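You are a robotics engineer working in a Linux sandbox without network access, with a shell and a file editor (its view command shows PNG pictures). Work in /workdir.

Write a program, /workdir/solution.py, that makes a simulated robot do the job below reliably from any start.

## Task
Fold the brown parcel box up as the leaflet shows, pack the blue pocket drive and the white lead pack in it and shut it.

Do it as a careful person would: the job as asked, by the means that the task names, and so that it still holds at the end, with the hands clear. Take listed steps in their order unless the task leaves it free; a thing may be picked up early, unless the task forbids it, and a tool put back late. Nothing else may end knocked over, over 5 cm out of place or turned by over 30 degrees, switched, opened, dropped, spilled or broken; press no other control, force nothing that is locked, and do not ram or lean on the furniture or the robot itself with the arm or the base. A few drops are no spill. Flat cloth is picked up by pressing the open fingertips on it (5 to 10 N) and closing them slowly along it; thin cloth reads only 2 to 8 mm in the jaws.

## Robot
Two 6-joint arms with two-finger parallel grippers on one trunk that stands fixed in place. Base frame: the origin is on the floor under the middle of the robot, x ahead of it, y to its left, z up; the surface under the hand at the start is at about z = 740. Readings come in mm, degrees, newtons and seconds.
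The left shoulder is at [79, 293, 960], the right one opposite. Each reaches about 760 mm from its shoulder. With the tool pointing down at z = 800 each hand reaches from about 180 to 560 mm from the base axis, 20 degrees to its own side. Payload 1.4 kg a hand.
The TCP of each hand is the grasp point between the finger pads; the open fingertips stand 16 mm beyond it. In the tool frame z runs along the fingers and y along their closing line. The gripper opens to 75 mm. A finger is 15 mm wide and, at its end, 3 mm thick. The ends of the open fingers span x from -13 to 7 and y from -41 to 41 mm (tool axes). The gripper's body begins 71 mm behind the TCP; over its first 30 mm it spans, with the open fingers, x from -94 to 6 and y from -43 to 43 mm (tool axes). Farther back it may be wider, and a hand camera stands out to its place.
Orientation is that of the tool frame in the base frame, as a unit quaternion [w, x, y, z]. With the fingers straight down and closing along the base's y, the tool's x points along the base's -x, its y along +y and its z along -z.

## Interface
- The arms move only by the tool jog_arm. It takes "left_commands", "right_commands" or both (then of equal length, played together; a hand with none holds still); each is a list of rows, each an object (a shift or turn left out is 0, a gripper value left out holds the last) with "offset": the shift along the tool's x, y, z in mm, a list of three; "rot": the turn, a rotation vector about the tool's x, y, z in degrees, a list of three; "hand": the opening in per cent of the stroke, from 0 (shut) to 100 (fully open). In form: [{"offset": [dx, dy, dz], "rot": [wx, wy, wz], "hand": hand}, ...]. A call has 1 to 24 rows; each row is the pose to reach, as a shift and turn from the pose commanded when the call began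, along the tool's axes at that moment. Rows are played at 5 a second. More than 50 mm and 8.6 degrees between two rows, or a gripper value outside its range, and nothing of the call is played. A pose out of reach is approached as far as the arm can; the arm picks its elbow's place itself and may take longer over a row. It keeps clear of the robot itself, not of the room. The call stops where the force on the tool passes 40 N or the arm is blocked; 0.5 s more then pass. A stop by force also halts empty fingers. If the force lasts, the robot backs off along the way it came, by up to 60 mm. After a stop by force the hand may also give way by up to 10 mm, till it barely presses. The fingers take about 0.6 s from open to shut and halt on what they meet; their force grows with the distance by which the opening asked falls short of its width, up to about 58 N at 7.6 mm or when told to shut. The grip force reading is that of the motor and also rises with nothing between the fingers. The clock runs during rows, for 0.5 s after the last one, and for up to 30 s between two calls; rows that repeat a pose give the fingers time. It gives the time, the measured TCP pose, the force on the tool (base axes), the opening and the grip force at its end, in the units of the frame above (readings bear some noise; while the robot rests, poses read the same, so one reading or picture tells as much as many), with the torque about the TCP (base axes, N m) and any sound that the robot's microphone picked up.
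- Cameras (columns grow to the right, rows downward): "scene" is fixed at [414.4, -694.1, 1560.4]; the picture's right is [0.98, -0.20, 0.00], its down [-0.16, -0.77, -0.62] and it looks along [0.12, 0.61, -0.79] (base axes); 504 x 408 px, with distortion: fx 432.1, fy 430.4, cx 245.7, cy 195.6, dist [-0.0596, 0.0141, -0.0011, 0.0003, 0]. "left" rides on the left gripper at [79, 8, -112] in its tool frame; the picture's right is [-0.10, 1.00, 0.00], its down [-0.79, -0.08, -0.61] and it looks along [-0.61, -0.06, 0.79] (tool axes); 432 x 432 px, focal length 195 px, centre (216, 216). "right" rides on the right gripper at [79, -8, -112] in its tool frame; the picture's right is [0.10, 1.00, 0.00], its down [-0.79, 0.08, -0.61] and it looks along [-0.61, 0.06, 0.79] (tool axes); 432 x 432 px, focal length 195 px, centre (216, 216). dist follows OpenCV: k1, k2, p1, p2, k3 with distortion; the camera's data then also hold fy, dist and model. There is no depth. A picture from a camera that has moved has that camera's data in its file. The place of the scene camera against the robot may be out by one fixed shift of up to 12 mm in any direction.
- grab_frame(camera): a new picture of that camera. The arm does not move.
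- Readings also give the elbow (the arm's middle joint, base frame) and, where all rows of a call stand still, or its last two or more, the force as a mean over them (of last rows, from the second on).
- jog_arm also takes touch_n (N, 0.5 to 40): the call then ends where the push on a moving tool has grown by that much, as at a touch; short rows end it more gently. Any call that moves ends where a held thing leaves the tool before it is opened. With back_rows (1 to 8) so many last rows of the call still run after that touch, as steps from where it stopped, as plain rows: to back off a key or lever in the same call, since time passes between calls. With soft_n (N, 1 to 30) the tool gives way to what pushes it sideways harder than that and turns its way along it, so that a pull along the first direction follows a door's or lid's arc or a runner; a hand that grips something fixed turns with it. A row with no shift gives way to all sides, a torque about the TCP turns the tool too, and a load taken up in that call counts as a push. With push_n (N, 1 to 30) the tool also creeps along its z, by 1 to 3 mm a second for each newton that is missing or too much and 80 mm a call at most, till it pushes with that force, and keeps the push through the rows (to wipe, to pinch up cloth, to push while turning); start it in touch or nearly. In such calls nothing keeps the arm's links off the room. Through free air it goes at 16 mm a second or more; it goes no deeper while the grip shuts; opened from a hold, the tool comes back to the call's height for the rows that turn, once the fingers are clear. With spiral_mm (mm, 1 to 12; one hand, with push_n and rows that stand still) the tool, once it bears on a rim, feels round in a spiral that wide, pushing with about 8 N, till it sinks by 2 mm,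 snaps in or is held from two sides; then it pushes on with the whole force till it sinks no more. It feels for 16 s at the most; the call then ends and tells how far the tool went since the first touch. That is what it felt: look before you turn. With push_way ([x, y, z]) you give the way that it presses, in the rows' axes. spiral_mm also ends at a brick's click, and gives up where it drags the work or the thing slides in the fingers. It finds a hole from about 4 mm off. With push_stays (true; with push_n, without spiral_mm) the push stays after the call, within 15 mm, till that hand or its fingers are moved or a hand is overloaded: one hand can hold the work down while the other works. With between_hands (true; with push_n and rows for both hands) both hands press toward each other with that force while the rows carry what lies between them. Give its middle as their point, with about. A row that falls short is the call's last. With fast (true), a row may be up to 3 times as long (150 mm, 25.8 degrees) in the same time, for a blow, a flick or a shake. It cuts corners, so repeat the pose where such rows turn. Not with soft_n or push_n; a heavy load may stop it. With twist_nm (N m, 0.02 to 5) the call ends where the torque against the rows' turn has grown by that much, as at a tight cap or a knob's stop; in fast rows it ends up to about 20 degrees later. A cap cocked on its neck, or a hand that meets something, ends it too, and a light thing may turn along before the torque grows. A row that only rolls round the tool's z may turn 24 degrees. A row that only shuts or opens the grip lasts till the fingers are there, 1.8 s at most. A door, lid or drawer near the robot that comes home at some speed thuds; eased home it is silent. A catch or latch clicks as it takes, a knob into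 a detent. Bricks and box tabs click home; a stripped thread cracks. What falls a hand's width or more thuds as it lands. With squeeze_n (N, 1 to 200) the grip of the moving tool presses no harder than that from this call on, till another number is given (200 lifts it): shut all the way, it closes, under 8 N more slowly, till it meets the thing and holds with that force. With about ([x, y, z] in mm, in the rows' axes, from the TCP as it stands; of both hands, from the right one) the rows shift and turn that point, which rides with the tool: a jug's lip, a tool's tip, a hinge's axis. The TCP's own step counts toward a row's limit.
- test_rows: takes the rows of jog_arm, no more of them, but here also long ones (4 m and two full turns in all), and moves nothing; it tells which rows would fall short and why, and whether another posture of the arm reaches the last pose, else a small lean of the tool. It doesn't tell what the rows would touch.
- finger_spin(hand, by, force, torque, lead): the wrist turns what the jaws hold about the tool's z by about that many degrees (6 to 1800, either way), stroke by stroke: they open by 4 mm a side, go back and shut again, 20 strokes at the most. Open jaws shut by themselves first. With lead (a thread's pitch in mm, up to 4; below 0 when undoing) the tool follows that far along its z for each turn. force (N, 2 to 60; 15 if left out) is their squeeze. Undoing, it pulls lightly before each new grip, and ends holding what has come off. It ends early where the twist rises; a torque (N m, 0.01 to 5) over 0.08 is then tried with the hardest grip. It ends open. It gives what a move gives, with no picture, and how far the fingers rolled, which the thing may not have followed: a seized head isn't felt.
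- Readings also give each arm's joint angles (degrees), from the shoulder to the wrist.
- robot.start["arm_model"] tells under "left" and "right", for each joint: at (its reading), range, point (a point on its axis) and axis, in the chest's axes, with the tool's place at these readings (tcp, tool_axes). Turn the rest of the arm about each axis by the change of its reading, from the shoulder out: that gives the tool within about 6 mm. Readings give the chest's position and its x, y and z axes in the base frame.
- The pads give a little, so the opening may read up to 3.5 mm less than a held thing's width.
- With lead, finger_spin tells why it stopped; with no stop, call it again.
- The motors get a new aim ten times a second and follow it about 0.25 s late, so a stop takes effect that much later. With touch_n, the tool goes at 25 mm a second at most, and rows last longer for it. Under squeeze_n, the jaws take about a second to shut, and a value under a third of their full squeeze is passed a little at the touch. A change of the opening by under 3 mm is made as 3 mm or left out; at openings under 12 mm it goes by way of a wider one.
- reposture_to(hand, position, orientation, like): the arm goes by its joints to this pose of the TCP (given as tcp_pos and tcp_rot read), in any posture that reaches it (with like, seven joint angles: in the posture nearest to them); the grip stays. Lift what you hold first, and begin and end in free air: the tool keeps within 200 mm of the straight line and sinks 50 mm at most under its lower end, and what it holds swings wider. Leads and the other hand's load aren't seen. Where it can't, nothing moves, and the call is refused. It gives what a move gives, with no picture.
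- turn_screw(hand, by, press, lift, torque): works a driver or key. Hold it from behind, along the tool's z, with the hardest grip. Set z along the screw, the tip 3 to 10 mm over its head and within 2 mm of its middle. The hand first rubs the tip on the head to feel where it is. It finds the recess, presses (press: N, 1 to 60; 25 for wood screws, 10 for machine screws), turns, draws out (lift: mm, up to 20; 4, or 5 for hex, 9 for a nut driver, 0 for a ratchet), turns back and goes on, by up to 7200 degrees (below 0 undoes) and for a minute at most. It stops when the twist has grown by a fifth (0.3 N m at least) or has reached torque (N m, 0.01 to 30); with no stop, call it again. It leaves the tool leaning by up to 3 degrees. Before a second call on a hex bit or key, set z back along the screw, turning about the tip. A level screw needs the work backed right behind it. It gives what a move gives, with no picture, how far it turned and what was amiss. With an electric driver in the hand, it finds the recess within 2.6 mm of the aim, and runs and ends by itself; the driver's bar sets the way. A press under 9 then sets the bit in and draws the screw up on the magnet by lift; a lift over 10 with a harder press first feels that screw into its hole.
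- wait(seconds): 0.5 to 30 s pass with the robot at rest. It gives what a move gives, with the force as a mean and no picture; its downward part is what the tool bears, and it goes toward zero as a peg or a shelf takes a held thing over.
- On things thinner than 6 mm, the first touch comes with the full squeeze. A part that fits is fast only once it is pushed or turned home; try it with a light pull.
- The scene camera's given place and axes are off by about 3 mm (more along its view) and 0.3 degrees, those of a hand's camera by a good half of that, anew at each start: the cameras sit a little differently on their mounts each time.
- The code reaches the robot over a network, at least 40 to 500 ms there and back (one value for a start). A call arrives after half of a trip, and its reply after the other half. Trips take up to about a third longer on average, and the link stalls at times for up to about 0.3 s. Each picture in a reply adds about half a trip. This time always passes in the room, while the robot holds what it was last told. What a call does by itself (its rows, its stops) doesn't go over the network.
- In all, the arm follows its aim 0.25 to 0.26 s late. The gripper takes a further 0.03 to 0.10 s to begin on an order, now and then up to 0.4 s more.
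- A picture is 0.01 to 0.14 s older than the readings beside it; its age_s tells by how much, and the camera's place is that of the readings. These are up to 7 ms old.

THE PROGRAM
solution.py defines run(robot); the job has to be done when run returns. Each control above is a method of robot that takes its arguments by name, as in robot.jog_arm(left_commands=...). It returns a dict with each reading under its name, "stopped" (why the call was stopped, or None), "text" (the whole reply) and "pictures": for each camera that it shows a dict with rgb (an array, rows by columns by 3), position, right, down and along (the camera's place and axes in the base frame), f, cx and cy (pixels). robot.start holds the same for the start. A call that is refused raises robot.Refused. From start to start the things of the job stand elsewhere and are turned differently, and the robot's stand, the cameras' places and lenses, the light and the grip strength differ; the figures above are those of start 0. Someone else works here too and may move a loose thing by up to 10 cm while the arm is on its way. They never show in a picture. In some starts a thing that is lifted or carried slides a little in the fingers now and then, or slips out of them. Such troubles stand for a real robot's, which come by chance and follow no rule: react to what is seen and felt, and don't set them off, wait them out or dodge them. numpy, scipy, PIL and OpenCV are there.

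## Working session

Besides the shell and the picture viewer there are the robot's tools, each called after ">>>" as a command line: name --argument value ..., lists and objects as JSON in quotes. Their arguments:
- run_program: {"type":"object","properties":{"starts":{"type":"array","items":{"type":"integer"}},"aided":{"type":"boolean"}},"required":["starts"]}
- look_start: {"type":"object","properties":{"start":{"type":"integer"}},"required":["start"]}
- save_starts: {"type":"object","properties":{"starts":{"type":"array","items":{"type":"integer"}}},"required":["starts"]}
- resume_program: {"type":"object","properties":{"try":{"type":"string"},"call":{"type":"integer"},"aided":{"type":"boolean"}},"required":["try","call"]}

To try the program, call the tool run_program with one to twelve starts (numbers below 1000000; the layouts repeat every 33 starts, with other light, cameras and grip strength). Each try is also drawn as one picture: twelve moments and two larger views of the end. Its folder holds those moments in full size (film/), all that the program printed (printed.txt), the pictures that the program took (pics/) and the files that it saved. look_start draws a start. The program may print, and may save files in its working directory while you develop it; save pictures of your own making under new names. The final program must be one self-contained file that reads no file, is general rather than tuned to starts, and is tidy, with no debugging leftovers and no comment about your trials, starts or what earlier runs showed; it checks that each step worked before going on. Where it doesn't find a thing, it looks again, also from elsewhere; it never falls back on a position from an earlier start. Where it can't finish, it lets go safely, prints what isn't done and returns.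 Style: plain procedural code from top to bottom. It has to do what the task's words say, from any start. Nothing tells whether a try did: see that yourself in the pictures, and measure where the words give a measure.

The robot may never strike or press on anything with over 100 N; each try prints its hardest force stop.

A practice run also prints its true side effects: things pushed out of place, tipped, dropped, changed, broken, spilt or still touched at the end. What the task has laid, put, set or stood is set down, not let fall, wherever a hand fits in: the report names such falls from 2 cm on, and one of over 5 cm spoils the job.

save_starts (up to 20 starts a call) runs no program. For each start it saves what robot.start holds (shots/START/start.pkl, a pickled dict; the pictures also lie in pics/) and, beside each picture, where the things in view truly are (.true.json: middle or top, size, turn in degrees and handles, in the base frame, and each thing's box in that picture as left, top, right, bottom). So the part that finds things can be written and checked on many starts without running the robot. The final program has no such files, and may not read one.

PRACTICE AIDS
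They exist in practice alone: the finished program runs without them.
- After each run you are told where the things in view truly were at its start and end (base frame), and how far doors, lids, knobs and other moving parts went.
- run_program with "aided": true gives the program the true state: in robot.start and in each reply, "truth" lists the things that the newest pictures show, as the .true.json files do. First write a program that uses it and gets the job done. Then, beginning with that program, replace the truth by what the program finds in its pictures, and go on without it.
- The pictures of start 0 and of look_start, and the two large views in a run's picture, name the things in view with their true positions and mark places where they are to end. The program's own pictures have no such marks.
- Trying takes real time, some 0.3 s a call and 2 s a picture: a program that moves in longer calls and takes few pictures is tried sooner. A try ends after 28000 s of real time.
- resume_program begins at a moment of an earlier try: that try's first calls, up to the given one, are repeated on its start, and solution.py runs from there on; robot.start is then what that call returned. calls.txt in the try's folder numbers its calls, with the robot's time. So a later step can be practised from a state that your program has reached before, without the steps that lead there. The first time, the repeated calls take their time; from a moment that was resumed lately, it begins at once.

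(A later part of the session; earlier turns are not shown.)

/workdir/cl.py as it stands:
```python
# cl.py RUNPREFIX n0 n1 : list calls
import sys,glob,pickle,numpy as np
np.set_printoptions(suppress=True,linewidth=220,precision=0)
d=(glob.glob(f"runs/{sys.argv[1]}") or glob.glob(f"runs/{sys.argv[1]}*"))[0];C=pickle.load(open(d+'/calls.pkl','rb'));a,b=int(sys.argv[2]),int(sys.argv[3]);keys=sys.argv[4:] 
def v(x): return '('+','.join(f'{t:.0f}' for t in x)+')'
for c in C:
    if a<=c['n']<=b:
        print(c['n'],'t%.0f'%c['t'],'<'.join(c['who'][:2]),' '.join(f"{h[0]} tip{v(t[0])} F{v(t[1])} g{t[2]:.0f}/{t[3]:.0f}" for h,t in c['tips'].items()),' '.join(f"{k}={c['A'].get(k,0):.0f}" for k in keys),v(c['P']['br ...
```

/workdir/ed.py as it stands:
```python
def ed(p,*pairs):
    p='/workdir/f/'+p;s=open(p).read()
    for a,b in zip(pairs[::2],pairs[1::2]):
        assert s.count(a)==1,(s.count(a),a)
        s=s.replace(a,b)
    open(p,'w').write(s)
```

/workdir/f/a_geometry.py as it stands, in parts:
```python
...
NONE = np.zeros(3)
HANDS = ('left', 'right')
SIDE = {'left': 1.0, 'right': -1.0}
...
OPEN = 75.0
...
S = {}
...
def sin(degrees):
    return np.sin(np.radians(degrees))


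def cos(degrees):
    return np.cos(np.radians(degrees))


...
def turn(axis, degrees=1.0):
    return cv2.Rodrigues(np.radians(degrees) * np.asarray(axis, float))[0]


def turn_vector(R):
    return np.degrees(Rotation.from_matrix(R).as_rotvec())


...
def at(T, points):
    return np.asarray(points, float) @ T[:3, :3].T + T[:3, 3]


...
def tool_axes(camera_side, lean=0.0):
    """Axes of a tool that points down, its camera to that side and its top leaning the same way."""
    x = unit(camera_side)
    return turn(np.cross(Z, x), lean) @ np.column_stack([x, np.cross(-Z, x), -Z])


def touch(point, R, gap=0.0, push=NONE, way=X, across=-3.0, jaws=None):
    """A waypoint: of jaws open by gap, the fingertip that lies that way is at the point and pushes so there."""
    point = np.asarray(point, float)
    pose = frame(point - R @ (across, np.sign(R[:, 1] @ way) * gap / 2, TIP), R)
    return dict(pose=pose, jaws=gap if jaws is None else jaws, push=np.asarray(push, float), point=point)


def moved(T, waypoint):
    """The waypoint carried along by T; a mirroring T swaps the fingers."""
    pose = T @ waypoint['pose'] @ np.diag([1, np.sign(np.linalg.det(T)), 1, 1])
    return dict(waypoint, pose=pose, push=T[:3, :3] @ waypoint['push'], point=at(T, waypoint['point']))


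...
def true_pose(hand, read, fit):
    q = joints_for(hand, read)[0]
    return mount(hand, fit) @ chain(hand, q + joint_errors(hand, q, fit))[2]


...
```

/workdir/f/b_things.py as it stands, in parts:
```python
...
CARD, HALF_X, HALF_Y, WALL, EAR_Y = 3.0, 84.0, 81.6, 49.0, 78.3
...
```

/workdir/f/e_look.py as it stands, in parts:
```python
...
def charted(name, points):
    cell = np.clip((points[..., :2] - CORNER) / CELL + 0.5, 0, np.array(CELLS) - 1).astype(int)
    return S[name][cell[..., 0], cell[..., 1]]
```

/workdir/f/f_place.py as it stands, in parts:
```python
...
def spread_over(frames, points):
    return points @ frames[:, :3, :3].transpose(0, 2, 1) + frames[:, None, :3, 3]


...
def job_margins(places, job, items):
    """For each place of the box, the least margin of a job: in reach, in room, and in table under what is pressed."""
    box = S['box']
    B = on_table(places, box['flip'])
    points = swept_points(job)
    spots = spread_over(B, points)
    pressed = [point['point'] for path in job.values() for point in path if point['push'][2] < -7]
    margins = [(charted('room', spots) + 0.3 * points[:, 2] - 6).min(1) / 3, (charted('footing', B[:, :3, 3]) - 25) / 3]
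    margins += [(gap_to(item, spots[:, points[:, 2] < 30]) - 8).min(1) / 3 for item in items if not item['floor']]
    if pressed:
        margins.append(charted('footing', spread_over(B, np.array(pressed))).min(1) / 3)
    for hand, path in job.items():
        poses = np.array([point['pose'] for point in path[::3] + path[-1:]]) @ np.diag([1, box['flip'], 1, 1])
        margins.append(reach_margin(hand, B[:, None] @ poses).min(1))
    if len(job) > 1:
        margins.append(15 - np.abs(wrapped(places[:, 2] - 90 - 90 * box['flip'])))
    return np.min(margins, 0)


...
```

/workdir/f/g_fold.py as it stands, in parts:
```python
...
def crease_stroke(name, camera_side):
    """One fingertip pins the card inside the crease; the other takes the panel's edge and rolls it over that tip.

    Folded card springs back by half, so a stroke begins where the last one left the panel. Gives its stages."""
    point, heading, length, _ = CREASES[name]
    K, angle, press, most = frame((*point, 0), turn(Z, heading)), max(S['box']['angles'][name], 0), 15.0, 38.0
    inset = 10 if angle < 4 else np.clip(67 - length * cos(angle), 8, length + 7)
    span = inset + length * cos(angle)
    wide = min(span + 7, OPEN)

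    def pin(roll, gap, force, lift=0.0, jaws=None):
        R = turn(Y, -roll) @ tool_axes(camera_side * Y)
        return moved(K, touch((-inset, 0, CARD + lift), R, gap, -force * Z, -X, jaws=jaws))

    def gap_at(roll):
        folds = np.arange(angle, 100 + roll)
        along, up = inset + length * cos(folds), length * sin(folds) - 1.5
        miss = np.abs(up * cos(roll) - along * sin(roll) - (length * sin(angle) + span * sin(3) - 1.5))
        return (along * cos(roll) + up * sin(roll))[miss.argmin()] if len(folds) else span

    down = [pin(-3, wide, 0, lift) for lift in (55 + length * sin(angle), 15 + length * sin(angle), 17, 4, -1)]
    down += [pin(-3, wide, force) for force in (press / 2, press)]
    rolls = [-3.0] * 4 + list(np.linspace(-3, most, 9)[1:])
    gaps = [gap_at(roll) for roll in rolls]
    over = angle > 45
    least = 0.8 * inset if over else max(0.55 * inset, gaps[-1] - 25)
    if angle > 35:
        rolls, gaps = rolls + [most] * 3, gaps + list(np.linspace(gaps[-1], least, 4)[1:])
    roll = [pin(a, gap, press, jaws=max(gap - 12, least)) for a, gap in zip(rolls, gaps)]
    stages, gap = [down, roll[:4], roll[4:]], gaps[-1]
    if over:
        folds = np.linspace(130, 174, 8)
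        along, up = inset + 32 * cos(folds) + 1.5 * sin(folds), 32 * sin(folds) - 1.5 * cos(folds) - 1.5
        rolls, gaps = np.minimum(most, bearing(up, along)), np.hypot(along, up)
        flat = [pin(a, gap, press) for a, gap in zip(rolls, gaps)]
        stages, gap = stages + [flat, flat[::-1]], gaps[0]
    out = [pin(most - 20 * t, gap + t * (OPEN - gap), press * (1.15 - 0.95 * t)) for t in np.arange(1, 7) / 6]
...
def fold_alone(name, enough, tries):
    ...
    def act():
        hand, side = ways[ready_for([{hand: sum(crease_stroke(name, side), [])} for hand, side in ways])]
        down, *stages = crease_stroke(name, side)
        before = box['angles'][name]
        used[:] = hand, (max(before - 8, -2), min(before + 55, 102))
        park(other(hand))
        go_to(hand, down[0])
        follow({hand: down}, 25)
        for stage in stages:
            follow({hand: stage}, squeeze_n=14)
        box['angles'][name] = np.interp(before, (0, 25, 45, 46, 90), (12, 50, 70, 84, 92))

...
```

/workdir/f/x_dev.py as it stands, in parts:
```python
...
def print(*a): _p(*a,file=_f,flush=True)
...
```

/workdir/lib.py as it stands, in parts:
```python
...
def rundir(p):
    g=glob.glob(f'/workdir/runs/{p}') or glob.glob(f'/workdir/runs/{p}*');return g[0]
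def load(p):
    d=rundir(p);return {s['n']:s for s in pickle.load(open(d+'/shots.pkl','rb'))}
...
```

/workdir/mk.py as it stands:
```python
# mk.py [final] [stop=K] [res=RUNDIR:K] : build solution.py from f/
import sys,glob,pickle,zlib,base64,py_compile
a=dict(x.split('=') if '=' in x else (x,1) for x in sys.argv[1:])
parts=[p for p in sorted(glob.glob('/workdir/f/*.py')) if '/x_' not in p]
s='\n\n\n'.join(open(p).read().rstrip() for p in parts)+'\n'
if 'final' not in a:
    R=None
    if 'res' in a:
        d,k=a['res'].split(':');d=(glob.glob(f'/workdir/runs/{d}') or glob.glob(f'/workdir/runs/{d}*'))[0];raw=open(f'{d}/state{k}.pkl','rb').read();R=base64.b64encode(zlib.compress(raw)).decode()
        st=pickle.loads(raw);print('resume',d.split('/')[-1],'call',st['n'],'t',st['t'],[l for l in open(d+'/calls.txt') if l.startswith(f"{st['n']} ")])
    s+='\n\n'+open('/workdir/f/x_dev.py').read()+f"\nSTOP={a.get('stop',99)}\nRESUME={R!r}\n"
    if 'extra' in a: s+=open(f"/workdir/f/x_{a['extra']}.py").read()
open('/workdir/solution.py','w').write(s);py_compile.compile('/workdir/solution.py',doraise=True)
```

```bash
cd /workdir; for d in runs/054_*; do echo "## $d"; cut -c1-200 $d/out.txt | head -24; done; python3 cl.py 054_start14 58 100 side- | grep -v 'travel\|rise'; ls runs/037_start14; grep -h -A40 'down' runs/015_start14/out.txt runs/015_start14/printed.txt 2>/dev/null | head -40 | cut -c1-200
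```

```text
## runs/054_start0
== 0 look_around call 0 t 0.0 
calibrated t 92.6 off [-1.1 -2.9  0.2] n rrrrrrrrllllllll mis [1. 4. 2. 3. 2. 6. 2. 2. 4. 2. 2. 2. 1. 2. 2. 4.]
== 1 clear_the_table call 49 t 104.6 
== 2 fold_sides call 49 t 104.6 
51 t109 look [ 526 -118  167] err [ 0.4 -0.9 -0. ] s-=-1(0)
58 t122 look [ 401 -109  162] err [ 0.6 -0.1 -0.1] 
66 t140 look [ 398 -109  162] err [ 0.2 -0.7 -0. ] s-=2(2)
  !! 70 ['act:1110', 'fold_alone:1113'] ['stopped in row 7 (right hand): the held thing left the tool; the commanded pose is now the measured one']
75 t158 look [ 386 -106  163] err [ 0.7 -1.1 -0.7] s-=5(5)
83 t175 look [ 375 -103  164] err [ 0.9 -1.  -0.7] s-=14(13)
91 t192 look [355 -99 166] err [ 1.4 -0.7 -0.9] s-=16(15)
99 t208 look [334 -95 168] err [ 0.6 -1.1 -1. ] s-=24(22)
107 t225 look [310 -92 170] err [ 1.4 -1.3 -0.1] s-=32(28)
  !! 113 ['rise:626', 'view_from:694'] ['heard: thud, thud']
115 t241 LOOK FAILED [310 -92 170] err [ 110.4   22.7 -159.1] s-=57(32)
125 t258 LOOK FAILED [ 180 -225  179] err [ -19.6 -109.8 -150.5] s-=57(32)
Folding the side-: the box was not made out.
126 t258 LOOK FAILED [ 180 -225  179] err [ -19.6 -109.8 -150.5] s-=57(32)
  !! 135 ['travel:606', 'view_from:695'] ["right hand out of reach, approached as far as the arm can: row 10 (row 10: the arm would meet the robot's body; short by 12.0 mm and 1.0 degrees)"]
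Folding the side-: a pose was out of reach.
  !! 136 ['travel:606', 'view_from:695'] ["right hand out of reach, approached as far as the arm can: row 1 (row 1: the arm would meet the robot's body; short by 19.0 mm and 1.0 degrees)"]
Folding the side-: a pose was out of reach.
FAILED Folding the side- did not work s-:32
real 365
## runs/054_start14
== 0 look_around call 0 t 0.0 
calibrated t 102.7 off [-3.8 -4.2 -0.5] n rrrrrrrrllllllll mis [2. 3. 1. 3. 3. 3. 1. 2. 2. 4. 3. 3. 1. 3. 3. 2.]
== 1 clear_the_table call 49 t 116.9 
== 2 fold_sides call 49 t 116.9 
51 t122 look [453 -99 189] err [-0.2 -0.1 -0.1] s-=-1(0)
58 t134 look [400 -86 191] err [-0.3  1.1 -0.2] 
68 t163 look [392 -90 191] err [-0.2  1.1  0.6] s-=5(6)
78 t191 look [381 -94 191] err [-0.1  0.1  0.4] s-=6(6)
86 t209 look [368 -98 192] err [-0.3  0.4 -0.2] s-=11(11)
94 t226 look [ 351 -104  194] err [-0.2  0.3 -0.4] s-=14(13)
102 t243 look [ 332 -109  196] err [-1.3  1.8  0.3] s-=14(14)
110 t260 look [ 312 -118  197] err [-0.4  1.1  0.5] s-=14(14)
118 t276 look [ 292 -127  199] err [-0.2  0.9 -0.3] s-=18(17)
126 t292 look [ 274 -136  201] err [-0.7  1.4  0.5] s-=23(22)
134 t308 look [ 252 -146  203] err [-0.8  1.9  0.6] s-=30(28)
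FAILED Folding the side- did not work s-:28
real 367
61 t146 act:1108<fold_alone:1113 r tip(-107,4,-2) F(6,1,14) g66/0 side-=0 (404,-83,-168,1,0)
62 t148 act:1110<fold_alone:1113 r tip(-108,3,-1) F(-4,-0,11) g49/8 side-=1 (403,-84,-168,1,0)
63 t150 act:1110<fold_alone:1113 r tip(-90,5,12) F(-5,-1,9) g43/0 side-=6 (396,-87,-169,1,0)
64 t154 act:1110<fold_alone:1113 r tip(-114,1,96) F(5,2,-0) g75/0 side-=6 (396,-87,-169,1,0)
71 t174 act:1108<fold_alone:1113 r tip(-105,3,-2) F(-1,0,16) g74/0 side-=6 (396,-87,-169,1,0)
72 t176 act:1110<fold_alone:1113 r tip(-104,3,-2) F(-2,0,15) g58/14 side-=7 (396,-87,-169,1,0)
73 t179 act:1110<fold_alone:1113 r tip(-84,5,13) F(-4,-1,8) g45/0 side-=6 (386,-91,-169,1,0)
74 t182 act:1110<fold_alone:1113 r tip(-102,0,96) F(6,1,0) g74/0 side-=6 (385,-90,-169,1,0)
80 t198 act:1108<fold_alone:1113 r tip(-104,0,-2) F(8,2,15) g74/0 side-=6 (385,-90,-169,1,0)
81 t200 act:1110<fold_alone:1113 r tip(-104,-1,-2) F(-5,-3,14) g57/7 side-=8 (384,-91,-169,1,0)
82 t202 act:1110<fold_alone:1113 r tip(-84,-3,14) F(-4,-2,8) g45/0 side-=11 (373,-94,-168,1,0)
83 t205 act:1110<fold_alone:1113 r tip(-104,1,97) F(-3,-1,0) g74/0 side-=11 (372,-94,-167,1,0)
88 t215 act:1108<fold_alone:1113 r tip(-104,-0,-1) F(-1,-1,12) g74/0 side-=11 (372,-94,-167,1,0)
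89 t217 act:1110<fold_alone:1113 r tip(-103,-1,-2) F(6,1,13) g57/5 side-=12 (371,-95,-167,1,0)
90 t220 act:1110<fold_alone:1113 r tip(-83,-4,14) F(-4,-1,8) g46/0 side-=13 (356,-100,-166,1,0)
91 t223 act:1110<fold_alone:1113 r tip(-103,2,96) F(-6,-3,1) g75/0 side-=13 (355,-100,-165,2,0)
96 t232 act:1108<fold_alone:1113 r tip(-103,0,-1) F(-1,-1,14) g74/0 side-=13 (355,-100,-165,2,0)
97 t234 act:1110<fold_alone:1113 r tip(-102,-1,-2) F(-3,-2,14) g62/9 side-=14 (356,-100,-166,1,0)
98 t236 act:1110<fold_alone:1113 r tip(-81,-3,13) F(-4,-2,8) g44/0 side-=14 (339,-106,-164,1,0)
99 t239 act:1110<fold_alone:1113 r tip(-102,2,96) F(5,2,-1) g75/0 side-=14 (337,-107,-164,1,0)
calls.pkl
calls.txt
film
film.png
log.pkl
out.txt
pics
printed.txt
solution.py
10 down b=10 r tip [-10.4   0.8  -1. ] cmd [-15.6   9.7 -14.3] F [-0.1 -0.2 20.5] gap 65.5 (380.0, -174.0, 741.0, -166.0, 0) {}
11 squeezed r tip [-9.6  0.9 -1.6] cmd [-15.5   9.7 -14.2] F [ 0.5  0.3 20. ] gap 57.2 (382.0, -173.0, 741.0, -166.0, 0) {}
12 rolled r tip [-14.8   0.4  -3. ] cmd [-64.    3.2 -22. ] F [ 4.   1.4 19.6] gap 54.5 (382.0, -173.0, 741.0, -166.0, 0) {'side-': 33.6}
13 up r tip [-9.2 -0.5 59.2] cmd [-10.2  -0.1  58. ] F [-8.7 -0.4  0.7] gap 75.1 (382.0, -173.0, 741.0, -166.0, 0) {'side-': 11.2}
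15 down b=18 r tip [-20.5   1.4  -0.3] cmd [-24.4   9.7 -14.1] F [-1.  -0.2 20.4] gap 74.5 (382.0, -173.0, 741.0, -166.0, 0) {'side-': 11.2}
16 squeezed r tip [-17.8   0.7  -1.2] cmd [-24.4   9.7 -13.9] F [ 1.9  0.2 20.2] gap 62.1 (382.0, -173.0, 741.0, -166.0, 0) {'side-': 11.0}
17 rolled r tip [-26.2   3.3  -5.3] cmd [-86.4  -1.5 -34.9] F [ 5.8  0.8 13. ] gap 45.4 (368.0, -178.0, 741.0, -165.0, 0) {'side-': 49.4}
18 up r tip [-19.1  -0.   57.3] cmd [-19.1  -0.1  58. ] F [ 0.6  0.4 -1. ] gap 75.1 (367.0, -178.0, 741.0, -165.0, 0) {'side-': 26.1}
20 down b=22 r tip [-24.3   1.6  -0.4] cmd [-28.2   9.8 -12.8] F [-4.1 -0.5 21. ] gap 74.5 (367.0, -178.0, 741.0, -165.0, 0) {'side-': 26.1}
21 squeezed r tip [-22.4   1.6  -0.9] cmd [-28.1   9.8 -12.6] F [ 0.7 -0.3 22. ] gap 63.5 (368.0, -178.0, 741.0, -165.0, 0) {'side-': 26.6}
22 rolled r tip [-30.1   2.8  -4.2] cmd [-89.   -1.3 -34.3] F [ 3.8 -1.5 15.4] gap 38.9 (368.0, -178.0, 741.0, -165.0, 0) {'side-': 98.0}
23 up r tip [-23.3   0.2  57.7] cmd [-23.2  -0.1  58. ] F [-2.5 -0.2 -0.5] gap 74.5 (367.0, -179.0, 742.0, -165.0, 0) {'side-': 48.6}
25 down b=34 r tip [-35.2   0.9   0.1] cmd [-39.6   9.8 -12. ] F [-0.9  0.9 21.6] gap 74.2 (367.0, -179.0, 742.0, -165.0, 0) {'side-': 48.6}
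26 squeezed r tip [-34.8   2.2  -0.6] cmd [-39.5   9.8 -11.8] F [ 2.2  0.4 21.9] gap 55.4 (368.0, -178.0, 741.0, -165.0, 0) {'side-': 55.3}
27 rolled r tip [-38.2   4.6  -1.9] cmd [-97.1  -1.6 -35.4] F [ 6.  -0.4 13.3] gap 19.1 (363.0, -179.0, 741.0, -164.0, 0) {'side-': 133.7}
28 up r tip [-34.3  -0.6  58.8] cmd [-34.8  -0.1  58. ] F [-2.2  0.5 -0.7] gap 74.7 (363.0, -179.0, 741.0, -164.0, 0) {'side-': 70.8}
30 down b=50 r tip [-51.7   1.4   0.6] cmd [-55.5   9.9 -10.8] F [-4.1 -0.5 21.7] gap 74.3 (363.0, -179.0, 741.0, -164.0, 0) {'side-': 70.8}
31 squeezed r tip [-51.1   1.5  -0.5] cmd [-55.3   9.9 -10.6] F [-0.6 -0.6 22. ] gap 59.2 (366.0, -178.0, 741.0, -164.0, 0) {'side-': 76.8}
32 rolled r tip [-55.8   2.8  -1.7] cmd [-114.6   -1.4  -32.6] F [ 3.2  0.  15.3] gap 40.3 (365.0, -179.0, 741.0, -164.0, 0) {'side-': 127.1}
33 flat r tip [-38.9   2.8   3.2] cmd [-83.1   6.6 -11.8] F [ 0.6  1.  16.8] gap 19.4 (364.0, -179.0, 741.0, -164.0, 0) {'side-': 140.5, 'bear-': -9.3, 'fear-': -9.1}
35 up r tip [-49.9  -0.3  58.4] cmd [-51.1  -0.1  58. ] F [-3.6 -0.7  0. ] gap 74.7 (351.0, -183.0, 741.0, -163.0, 0) {'side-': 80.2}
  !! 79.9 ["right hand out of reach, approached as far as the arm can: row 5 (row 5: the arm would meet the robot's body; short by 12.0 mm and 0.0 degrees)"]
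  !! 80.8 ["right hand out of reach, approached as far as the arm can: row 1 (row 1: the arm would meet the robot's body; short by 5.0 mm and 0.0 degrees)"]
38 down b=10 r tip [-19.8   1.   17.5] cmd [-19.8   1.   17.5] F [-1.4  0.4  0.4] gap 65.7 (351.0, -183.0, 741.0, -163.0, 0) {'side-': 80.2}
  !! 81.9 ["right hand out of reach, approached as far as the arm can: row 1 (row 1: the arm would meet the robot's body; short by 27.0 mm and 4.0 degrees)"]
39 squeezed r tip [-15.7   0.5  16.4] cmd [-15.7   0.5  16.4] F [-1.7 -0.2 -1.5] gap 56.7 (351.0, -183.0, 741.0, -163.0, 0) {'side-': 80.2}
40 rolled r tip [-14.2  -5.8  -0.9] cmd [-49.7 -16.  -13.7] F [ 3.6 -1.4 18.4] gap 45.2 (351.0, -183.0, 741.0, -163.0, 0) {'side-': 80.2}
  !! 86.6 ["right hand out of reach, approached as far as the arm can: row 6 (row 6: the arm would meet the robot's body; short by 6.0 mm and 3.0 degrees)"]
41 up r tip [-7.8 -5.4  2.5] cmd [-7.8 -5.4  2.5] F [ 1.2 -4.6 19.3] gap 74.5 (351.0, -183.0, 741.0, -163.0, 0) {'side-': 80.2}
  !! 87.6 ["right hand out of reach, approached as far as the arm can: row 1 (row 1: the arm would meet the robot's body; short by 6.0 mm and 5.0 degrees)"]
  !! 88.8 ["right hand out of reach, approached as far as the arm can: row 2 (row 2: the arm would meet the robot's body; short by 3.0 mm and 5.0 degrees)"]
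43 down b=10 r tip [-6.1 -5.5  3.1] cmd [-6.1 -5.5  3.1] F [ 0.1 -1.8 10.3] gap 67.9 (350.0, -183.0, 741.0, -163.0, 0) {'side-': 80.2}
  !! 90.1 ["right hand out of reach, approached as far as the arm can: row 1 (row 1: the arm would meet the robot's body; short by 10.0 mm and 7.0 degrees)"]
44 squeezed r tip [-7.2 -5.6  2.9] cmd [-7.2 -5.6  2.9] F [ 0.4 -1.4  2.5] gap 52.0 (348.0, -184.0, 741.0, -163.0, 0) {'side-': 80.1}
45 rolled r tip [-10.7  -4.6  -0.9] cmd [-49.7 -16.  -13.7] F [ 1.8 -1.8 20.7] gap 44.8 (348.0, -184.0, 741.0, -162.0, 0) {'side-': 80.1}
  !! 94.3 ["right hand out of reach, approached as far as the arm can: row 6 (row 6: the arm would meet the robot's body; short by 5.0 mm and 2.0 degrees)"]
46 up r tip [-4.2 -4.2  2.4] cmd [-4.2 -4.2  2.4] F [ 2.7 -6.1 21.9] gap 74.3 (348.0, -184.0, 741.0, -162.0, 0) {'side-': 80.1}
  !! 95.8 ["right hand out of reach, approached as far as the arm can: row 1 (row 1: the arm would meet the robot's body; short by 6.0 mm and 6.0 degrees)"]
  !! 97.0 ["right hand out of reach, approached as far as the arm can: row 2 (row 2: the arm would meet the robot's body; short by 3.0 mm and 5.0 degrees)"]
48 down b=10 r tip [-6.1 -5.6  2.6] cmd [-6.1 -5.6  2.6] F [ 2.1 -4.7 18.9] gap 67.3 (348.0, -184.0, 741.0, -162.0, 0) {'side-': 80.1}
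```

```bash
cd /workdir; grep -h 'down\|squeezed\|rolled\|flat' runs/037_start14/out.txt | cut -c1-170 | head -24; echo; grep -h 'down\|squeezed\|rolled\|flat' runs/016_start14/out.txt | cut -c1-170 | head -30; grep -n -B2 -A14 '^def run' runs/016_start14/solution.py | tail -22;  grep -n -A12 '^def run' runs/037_start14/solution.py | tail -14; grep -A12 '^def to_cmd' runs/037_start14/solution.py;  grep -A12 '^def command_for' runs/037_start14/solution.py
```

```text
186 down b=10 r tip [-8.8 -0.8  0.1] cmd [-8.3  7.2 -8.1] F [ 0.3 -1.4 19.5] gap 57.2 (410.0, -83.0, 741.0, 176.0, 0) {'bear+': 84.3, 'bear-': 83.8, 'top': 93.5, 'front':
187 squeezed r tip [-8.8 -0.6  0. ] cmd [-8.2  7.3 -8. ] F [ 2.7  0.2 20.6] gap 50.9 (410.0, -84.0, 742.0, 176.0, 0) {'bear+': 84.2, 'bear-': 83.7, 'top': 93.5, 'front': 
188 rolled r tip [-10.5   0.3  -2. ] cmd [-43.   12.9 -23. ] F [ 3.   3.4 16.1] gap 36.7 (410.0, -78.0, 742.0, 176.0, 0) {'flap': 40.6, 'bear+': 84.0, 'bear-': 83.5, 'top
191 down b=29 r tip [-28.8  -0.7   0. ] cmd [-27.5   7.2  -8. ] F [-0.6 -1.  21.2] gap 74.5 (410.0, -77.0, 741.0, 176.0, 0) {'flap': 20.1, 'bear+': 84.0, 'bear-': 83.5, '
192 squeezed r tip [-26.7  -0.3  -0.3] cmd [-27.4   7.2  -8. ] F [ 2.1  1.2 22.7] gap 68.2 (410.0, -80.0, 742.0, 176.0, 0) {'flap': 20.2, 'bear+': 83.9, 'bear-': 83.3, 't
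193 rolled r tip [-32.5   0.4  -1.7] cmd [-62.7  14.8 -23.9] F [ 2.2 -3.5 18.3] gap 35.5 (410.0, -80.0, 741.0, 176.0, 0) {'flap': 110.3, 'bear+': 83.9, 'bear-': 83.3, 'to
196 down b=45 r tip [-44.7  -1.2   0.2] cmd [-43.4   7.1  -8. ] F [-1.2  3.  20.5] gap 74.5 (410.0, -80.0, 741.0, 176.0, 0) {'flap': 57.6, 'bear+': 83.9, 'bear-': 83.3, '
197 squeezed r tip [-43.8  -1.3   0.2] cmd [-43.3   7.1  -7.9] F [ 0.6 -2.2 18.6] gap 60.5 (409.0, -84.0, 741.0, 176.0, 0) {'flap': 66.5, 'bear+': 83.7, 'bear-': 83.2, 't
198 rolled r tip [-44.   -0.4  -0.4] cmd [-79.   15.5 -24.7] F [ 4.3 -3.  17.2] gap 35.8 (409.0, -85.0, 741.0, 176.0, 0) {'flap': 128.3, 'bear+': 83.7, 'bear-': 83.2, 'si
199 flat r tip [-41.9  -0.5   0.3] cmd [-58.5   8.6  -9.6] F [ 0.3  1.8 18.2] gap 13.5 (409.0, -85.0, 742.0, 176.0, 0) {'flap': 172.0, 'bear+': 83.7, 'bear-': 83.2, 'side
205 down b=10 r tip [-7.6  0.1  1.1] cmd [ 0.5 -9.8 -4.6] F [-2.2 -0.2 23.5] gap 57.8 (409.0, -85.0, 741.0, 176.0, 0) {'flap': 91.8, 'bear+': 83.7, 'bear-': 83.2, 'side+'
    steps(h,[k.T(p,a0,-gap(a0)/2)]*4,[gap(a0)-12],N,squeeze_n=sq);k.rep('squeezed')

434-    trun(h,[k.T(E(90,80),-5,0)],grip=50,mm=30,deg=8);trun(h,[k.T(E(85,36),-5,0)]);trun(h,[k.T(E(85,36),-5,0)]*3,grip=0,squeeze_n=200);k.rep('pinch')
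435-    t0=85
436-    for t1,dw in ((130,1),(140,1),(148,6),(154,1)):
437-        ts=np.linspace(t0,t1,10);t0=t1
438-        trun(h,[k.T(E(t,36)-Z*(t-85)*.25,t-90,0) for t in ts],deg=8);k.rep('roll %d'%t1);wait(dw);k.rep('wait')
439-    snap(h);snap('scene')
440-    trun(h,[k.T(E(t,36),t-90,0) for t in np.linspace(t0,85,10)],deg=8);k.rep('back')
441-    trun(h,[k.T(E(85,36),-5,0)]*3,grip=50);k.rep('open');wait(10);k.rep('wait')
442-    trun(h,[k.T(E(90,90),0,0)],mm=30)
443-    for y in (-300,-150,0):
444-      for cam in (-Y,-X,Y):
445-        for z in (756,820):
--
451-
452-_run=run
453:def run(robot):
454-    try: _run(robot)
455-    except Exception:
456-        import traceback;print(traceback.format_exc())
457-    dump()
458-
459-
576-            if k.th>84: break
577-            pinned(k,final=174 if k.th>45 else None)
578-        snap('right')
579-    snap('scene')
580-
581-
--
583:def run(robot):
584-    try: _run(robot)
585-    except Exception:
586-        import traceback;print(traceback.format_exc())
587-    dump()
588-
589-
def to_cmd(h,T,push=(0,0,0)):
    C,m=command_for(h,T,FIT[h],push)
    if m<0: print('  UNREACH',h,joints_for(h,T)[0].round(),m)
    return C
def tipT(p,R,off=(0,0,TIP)): return frame(np.asarray(p,float)-R@np.array(off,float),R)
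def tgo(h,T,grip=None): return go(h,to_cmd(h,T),grip)
def tpath(h,Ts,mm=10,deg=4):
    out=[];A=S['cmd'][h]
    for T in Ts:
        C=to_cmd(h,T);out+=line(A,C,mm,deg);A=C
    return out+[out[-1]]
def trun(h,Ts,mm=10,deg=4,grip=None,**kw): return play({h:tpath(h,Ts,mm,deg)},{h:grip} if grip is not None else {},**kw)
SHORT={'right side':'side+','left side':'side-','right front ear':'fear+','left front ear':'fear-','right back ear':'bear+','left back ear':'bear-','front wall':'front','wall top':'top','inner wall':'inner','back wall':'back','lid':'lid','lid flap':'flap','right lid wing':'wing+','left lid wing':'wing-'}
def command_for(hand, wanted, fit, push=(0, 0, 0)):
    """The pose to command for a true pose and a push at the fingertips, and its distance from the joints' limits."""
    q, margin = joints_for(hand, inv(mount(hand, fit)) @ wanted)
    points, axes, T = chain(hand, q)
    torque = (np.cross(at(T, (-3, 0, TIP)) - points, push) * axes).sum(1) / 1000
    q = q - joint_errors(hand, q, fit) + GIVE * torque
    return chain(hand, q)[2], min((q - LOW).min(), (HIGH - q).min(), margin if q[2] < LOW[2] else 99)


# The blank in its own frame: x across, y from the front wall to the lid, z up from the card's mid-plane.
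CARD = 3.0
HALF_X, HALF_Y, WALL, EAR_Y, LID_Y, FLAP_Y, WING_X = 84.0, 81.6, 49.0, 78.3, 130.6, 283.5, 79.4
```

```bash
cd /workdir; python3 - <<'E'
from lib import *
np.set_printoptions(precision=2)
FIT={'left':np.array([1.84, 0.5, -0.23, -1.1, 5.52, 2.01, -7.23, 3.35, -1.92, 0.23, -1.23, -0.16, 0.08, 0.11, -0.8, 0.99, -1.77]),
'right':np.array([0.38, 0.75, 0.05, 2.88, 1.69, 4.57, 13.4, -1.03, -1.8, 0.07, -1.14, -0.15, -0.15, -0.07, -0.31, -1.05, -2.59])}
for r in ('053_start14','054_start14'):
    st=pickle.load(open(rundir(r)+'/state2.pkl','rb'))['S']
    for h in HANDS:
        print(h,st['fit'][h])
        for p in ((500,-70,743),(300,-100,743)):
            T=touch(p,tool_axes(SIDE[h]*Y))['pose'];A=true_pose(h,T,FIT[h]);B=true_pose(h,T,st['fit'][h]);print('   ',at(B,(0,0,16))-at(A,(0,0,16)),turn_vector(B[:3,:3]@A[:3,:3].T))
E
```

```text
left [ 1.46  0.41 -0.59 -0.84  5.48  2.2  -9.11  2.13 -3.47  0.28 -1.11 -0.21 -0.01  0.02 -0.39  1.01 -2.48]
    [-3.76 -4.   -0.46] [-0.04 -0.06 -0.57]
    [-4.15 -3.64 -0.37] [-0.1  -0.01 -0.57]
right [-0.2   0.23  0.25  3.    1.72  4.53  9.11 -0.44 -4.    0.01 -0.93 -0.18 -0.16 -0.06 -0.59 -0.18 -3.26]
    [-2.51 -3.74 -0.4 ] [ 0.04  0.02 -0.54]
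    [-3.21 -2.01 -1.04] [ 0.08  0.04 -0.54]
left [ 1.46  0.36 -0.51 -0.9   5.49  2.16 -9.06  2.37 -3.04  0.3  -1.09 -0.19  0.02  0.05 -0.47  1.02 -1.73]
    [-3.75 -3.82 -0.15] [-0.05 -0.06 -0.53]
    [-4.24 -3.35 -0.05] [-0.11 -0.   -0.53]
right [-0.23  0.16  0.33  2.94  1.73  4.48  9.17 -0.52 -3.95  0.03 -0.91 -0.18 -0.16 -0.08 -0.29 -0.22 -3.21]
    [-2.32 -3.98 -0.23] [ 0.07  0.   -0.52]
    [-3.18 -2.28 -0.93] [ 0.12  0.03 -0.51]
```

```bash
cd /workdir; grep -h -A3 'down b=10' runs/037_start14/out.txt | cut -c1-150 | sed -n 6,14p; grep -h '!!' runs/037_start14/out.txt runs/038_start14/out.txt| cut -c1-250; grep -h 'down\|squeezed\|rolled\|flat' runs/038_start14/out.txt | python3 -c "
import sys,re
for l in sys.stdin: print(l[:l.index('{')].replace('741.0, ',''),re.findall(r\"'wing.': [-\d.]+\",l))" | cut -c1-190
```

```text
205 down b=10 r tip [-7.6  0.1  1.1] cmd [ 0.5 -9.8 -4.6] F [-2.2 -0.2 23.5] gap 57.8 (409.0, -85.0, 741.0, 176.0, 0) {'flap': 91.8, 'bear+': 83.7, 'b
  !! 743.0 ow 2 (right hand): the force on the tool passed its limit at 40 N (the readings are from after the stop); the commanded pose is now the mea
Traceback (most recent call last):
  File "solution.py", line 584, in run
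  !! 743.0 ow 2 (right hand): the force on the tool passed its limit at 40 N (the readings are from after the stop); the commanded pose is now the measured one']
204 down b=10 r tip [-6.8 -0.3  1. ] cmd [ 5.6 -6.7 -4.1] F [-2.4  0.  19.1] gap 57.8 (409.0, -85.0, 742.0, 176.0, 0)  []
205 squeezed r tip [-6.8  0.4  1.2] cmd [ 4.4 -6.8 -3.8] F [ 0.3 -1.6 16.9] gap 49.1 (408.0, -85.0, 742.0, 176.0, 0)  []
206 rolled r tip [-12.1   0.4  -2.2] cmd [-46.2 -10.9 -23.1] F [ 4.6  0.7 11.9] gap 34.9 (409.0, -85.0, 742.0, 176.0, 0)  ["'wing+': 11.1"]
209 down b=27 r tip [-23.    0.6   1.6] cmd [-9.2 -6.5 -5.2] F [-3.1 -1.  16.7] gap 74.5 (409.0, -85.0, 742.0, 176.0, 0)  ["'wing+': 11.1"]
210 squeezed r tip [-22.1  -0.4   1.2] cmd [-9.9 -6.6 -5. ] F [ 1.6  0.5 16.5] gap 62.5 (408.0, -85.0, 742.0, 176.0, 0)  ["'wing+': 10.9"]
211 rolled r tip [-25.4  -1.4  -2. ] cmd [-62.7 -10.8 -23.2] F [4.  1.  8.4] gap 38.0 (417.0, -80.0, 742.0, 179.0, 0)  ["'wing+': 51.7"]
214 down b=31 r tip [-27.8   0.1   1.9] cmd [-12.9  -7.   -6.1] F [-4.3 -1.2 15.3] gap 74.2 (418.0, -80.0, 742.0, 179.0, 0)  ["'wing+': 30.1"]
215 squeezed r tip [-25.8   0.3   0.7] cmd [-13.7  -7.1  -5.8] F [ 2.8 -3.2 19.1] gap 61.9 (417.0, -80.0, 742.0, 179.0, 0)  ["'wing+': 31.0"]
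216 rolled r tip [-25.1  -1.1   5.5] cmd [-67.5  -9.4 -26.6] F [-2.4 -0.  14.3] gap 36.2 (418.0, -80.0, 742.0, 179.0, 0)  ["'wing+': 108.2"]
219 down b=45 r tip [-40.6  -0.9   1.2] cmd [-26.3  -7.1  -6.6] F [-4.2  1.  17.2] gap 74.5 (418.0, -80.0, 742.0, 179.0, 0)  ["'wing+': 58.1"]
220 squeezed r tip [-39.9   0.1   0.9] cmd [-27.1  -7.2  -6.3] F [ 1.2 -0.1 15.5] gap 58.5 (416.0, -80.0, 742.0, 178.0, 0)  ["'wing+': 63.7"]
221 rolled r tip [-40.2   0.    1.1] cmd [-79.5  -9.5 -25.4] F [ 6.1  0.3 11.6] gap 36.4 (416.0, -80.0, 742.0, 178.0, 0)  ["'wing+': 123.2"]
222 flat r tip [-38.5  -2.5   1.9] cmd [-55.1  -9.1  -7.3] F [-2.7  1.  10.6] gap 14.2 (417.0, -80.0, 742.0, 179.0, 0)  ["'wing+': 169.3"]
228 down b=10 r tip [-11.    0.6  -0.4] cmd [ -7.4   8.5 -10.5] F [-5.9 -0.  15.6] gap 56.3 (417.0, -80.0, 742.0, 179.0, 0)  ["'wing+': 90.0"]
229 squeezed r tip [-8.7  1.3 -0.6] cmd [ -8.6   8.4 -10.2] F [ 3.9  0.2 15.9] gap 47.2 (418.0, -80.0, 742.0, 179.0, 0)  ["'wing+': 90.0"]
230 rolled r tip [-15.5   2.   -3.6] cmd [-57.8   3.5 -27.6] F [ 5.2 -0.5  7. ] gap 34.0 (416.0, -79.0, 742.0, 178.0, 0)  ["'wing-': 8.8", "'wing+': 89.9"]
233 down b=26 r tip [-27.5  -0.    0.3] cmd [-22.    8.5 -10.1] F [-2.   0.5 15. ] gap 74.5 (416.0, -79.0, 742.0, 178.0, 0)  ["'wing-': 8.8", "'wing+': 89.9"]
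234 squeezed r tip [-24.5   0.6  -0.3] cmd [-22.6   8.5  -9.8] F [-1.4 -0.3 14.4] gap 65.2 (416.0, -79.0, 742.0, 178.0, 0)  ["'wing-': 9.1", "'wing+': 89.9"]
235 rolled r tip [-31.9   2.   -2.1] cmd [-73.2   2.8 -25.7] F [3.9 0.2 7.7] gap 42.3 (405.0, -74.0, 742.0, 176.0, 0)  ["'wing-': 49.2", "'wing+': 89.7"]
238 down b=31 r tip [-31.3  -0.9   0.4] cmd [-26.3   8.3  -8.7] F [-5.4 -0.7 16.4] gap 74.5 (403.0, -72.0, 742.0, 175.0, 0)  ["'wing-': 30.3", "'wing+': 89.7"]
239 squeezed r tip [-28.8  -0.2   0.2] cmd [-27.1   8.3  -8.4] F [-0.5 -0.9 13.5] gap 60.5 (403.0, -72.0, 742.0, 175.0, 0)  ["'wing-': 31.3", "'wing+': 89.7"]
240 rolled r tip [-30.9   1.9   2.1] cmd [-75.7   0.  -25.6] F [ 1.7 -1.2 12.6] gap 31.1 (383.0, -65.0, 742.0, 173.0, 0)  ["'wing-': 75.4", "'wing+': 89.6"]
243 down b=35 r tip [-35.3   0.5   0.9] cmd [-29.1   8.3  -7.4] F [-3.4 -0.6 15.6] gap 74.5 (383.0, -65.0, 742.0, 173.0, 0)  ["'wing-': 39.0", "'wing+': 89.5"]
244 squeezed r tip [-34.7   0.5   0.6] cmd [-29.9   8.2  -7.1] F [-2.  -0.2 14.1] gap 58.9 (383.0, -65.0, 742.0, 173.0, 0)  ["'wing-': 45.5", "'wing+': 89.5"]
245 rolled r tip [-37.9   1.   -0.7] cmd [-75.5  -1.5 -23.2] F [ 2.1 -2.  12.4] gap 18.2 (379.0, -64.0, 742.0, 173.0, 0)  ["'wing-': 139.3", "'wing+': 89.5"]
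248 down b=47 r tip [-48.5   0.3   1.1] cmd [-41.6   8.3  -6.5] F [-5.9 -1.3 16.5] gap 68.6 (379.0, -64.0, 742.0, 173.0, 0)  ["'wing-': 71.7", "'wing+': 89.5"]
249 squeezed r tip [-48.9   0.3   0.7] cmd [-42.7   8.2  -6.2] F [ 1.7  1.5 14.8] gap 48.2 (380.0, -64.0, 742.0, 173.0, 0)  ["'wing-': 84.5", "'wing+': 89.5"]
250 rolled r tip [-49.7   0.9   0. ] cmd [-86.   -1.5 -20.6] F [ 1.8  0.2 12.6] gap 38.5 (380.0, -64.0, 742.0, 173.0, 0)  ["'wing-': 125.1", "'wing+': 89.5"]
251 flat r tip [-47.2   0.6   1.2] cmd [-65.4   5.1  -6.1] F [ 0.  -0.2 11.9] gap 15.7 (378.0, -63.0, 742.0, 173.0, 0)  ["'wing-': 171.6", "'wing+': 89.5"]
```

```bash
cd /workdir; python3 - <<'E'
from ed import ed
ed('g_fold.py','''max(S['box']['angles'][name], 0), 15.0, 38.0
    inset = 10 if angle < 4 else np.clip(67 - length * cos(angle), 8, length + 7)
    span = inset + length * cos(angle)
    wide = min(span + 7, OPEN)

    def pin(roll, gap, force, lift=0.0, jaws=None):
        R = turn(Y, -roll) @ tool_axes(camera_side * Y)
        return moved(K, touch((-inset, 0, CARD + lift), R, gap, -force * Z, -X, jaws=jaws))
''','''max(S['box']['angles'][name], 0), 20.0, 38.0
    inset = min(65 - length * cos(angle), length + 7)
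    span = inset + length * cos(angle)

    def pin(roll, gap, force, lift=0.0, jaws=None, inward=0.0):
        R = turn(Y, -roll) @ tool_axes(camera_side * Y)
        return moved(K, touch((-inset - inward, 0, CARD + lift), R, gap, -force * Z, -X, jaws=jaws))
''','''    down = [pin(-3, wide, 0, lift) for lift in (55 + length * sin(angle), 15 + length * sin(angle), 17, 4, -1)]
    down += [pin(-3, wide, force) for force in (press / 2, press)]
''','''    rim = length * sin(angle)
    down = [pin(-3, span + 10, force, lift, inward=3.5)
            for lift, force in ((55 + rim, 0), (15 + rim, 0), (17, 0), (4, 0), (-1, 0), (0, press / 2), (0, press))]
''',"jaws=max(gap - 12, least)","jaws=max(gap - 14, least)","squeeze_n=14","squeeze_n=9")
ed('f_place.py',"""    margins = [(charted('room', spots) + 0.3 * points[:, 2] - 6).min(1) / 3, (charted('footing', B[:, :3, 3]) - 25) / 3]
""","""    margins = [(charted('room', spots) + 0.3 * points[:, 2] - 6).min(1) / 3,
               (charted('footing', spread_over(B, np.array([NONE, 70 * Y]))).min(1) - 45) / 3]
""")
E
python3 mock.py; python3 mk.py stop=3
```

```text
0 |1 home[388 -84 180] |2 drag_[386 -88 167] |3 carry[388 -84 180] |4 |5 |6 |7 move_[425 -88 0] pull_[563 136 115] move_[353 -88 0] |8 carry[388 -84 174]  t 801 pics 65 cpu 4
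2 |1 home[388 -84 180] |2 |3 carry[388 -84 180] |4 |5 |6 |7 move_[425 -88 0] move_[353 -88 0] |8 carry[388 -72 174]  t 794 pics 62 cpu 4
14 |1 home[388 -84 180] |2 drag_[402 -88 190] |3 |4 |5 |6 |7 carry[388 -72 180] move_[425 -76 0] move_[353 -76 0] |8 {'l:move_item:118<w:45<act:179': -2} t 820 pics 62 cpu 3
26 |1 move_[515 150 60] home[388 -84 180] |2 |3 carry[388 -84 180] |4 |5 |6 |7 move_[425 -88 0] pull_[504 77 5] move_[353 -88 0] |8 carry[388 -84 174]  t 824 pics 65 cpu 6
```

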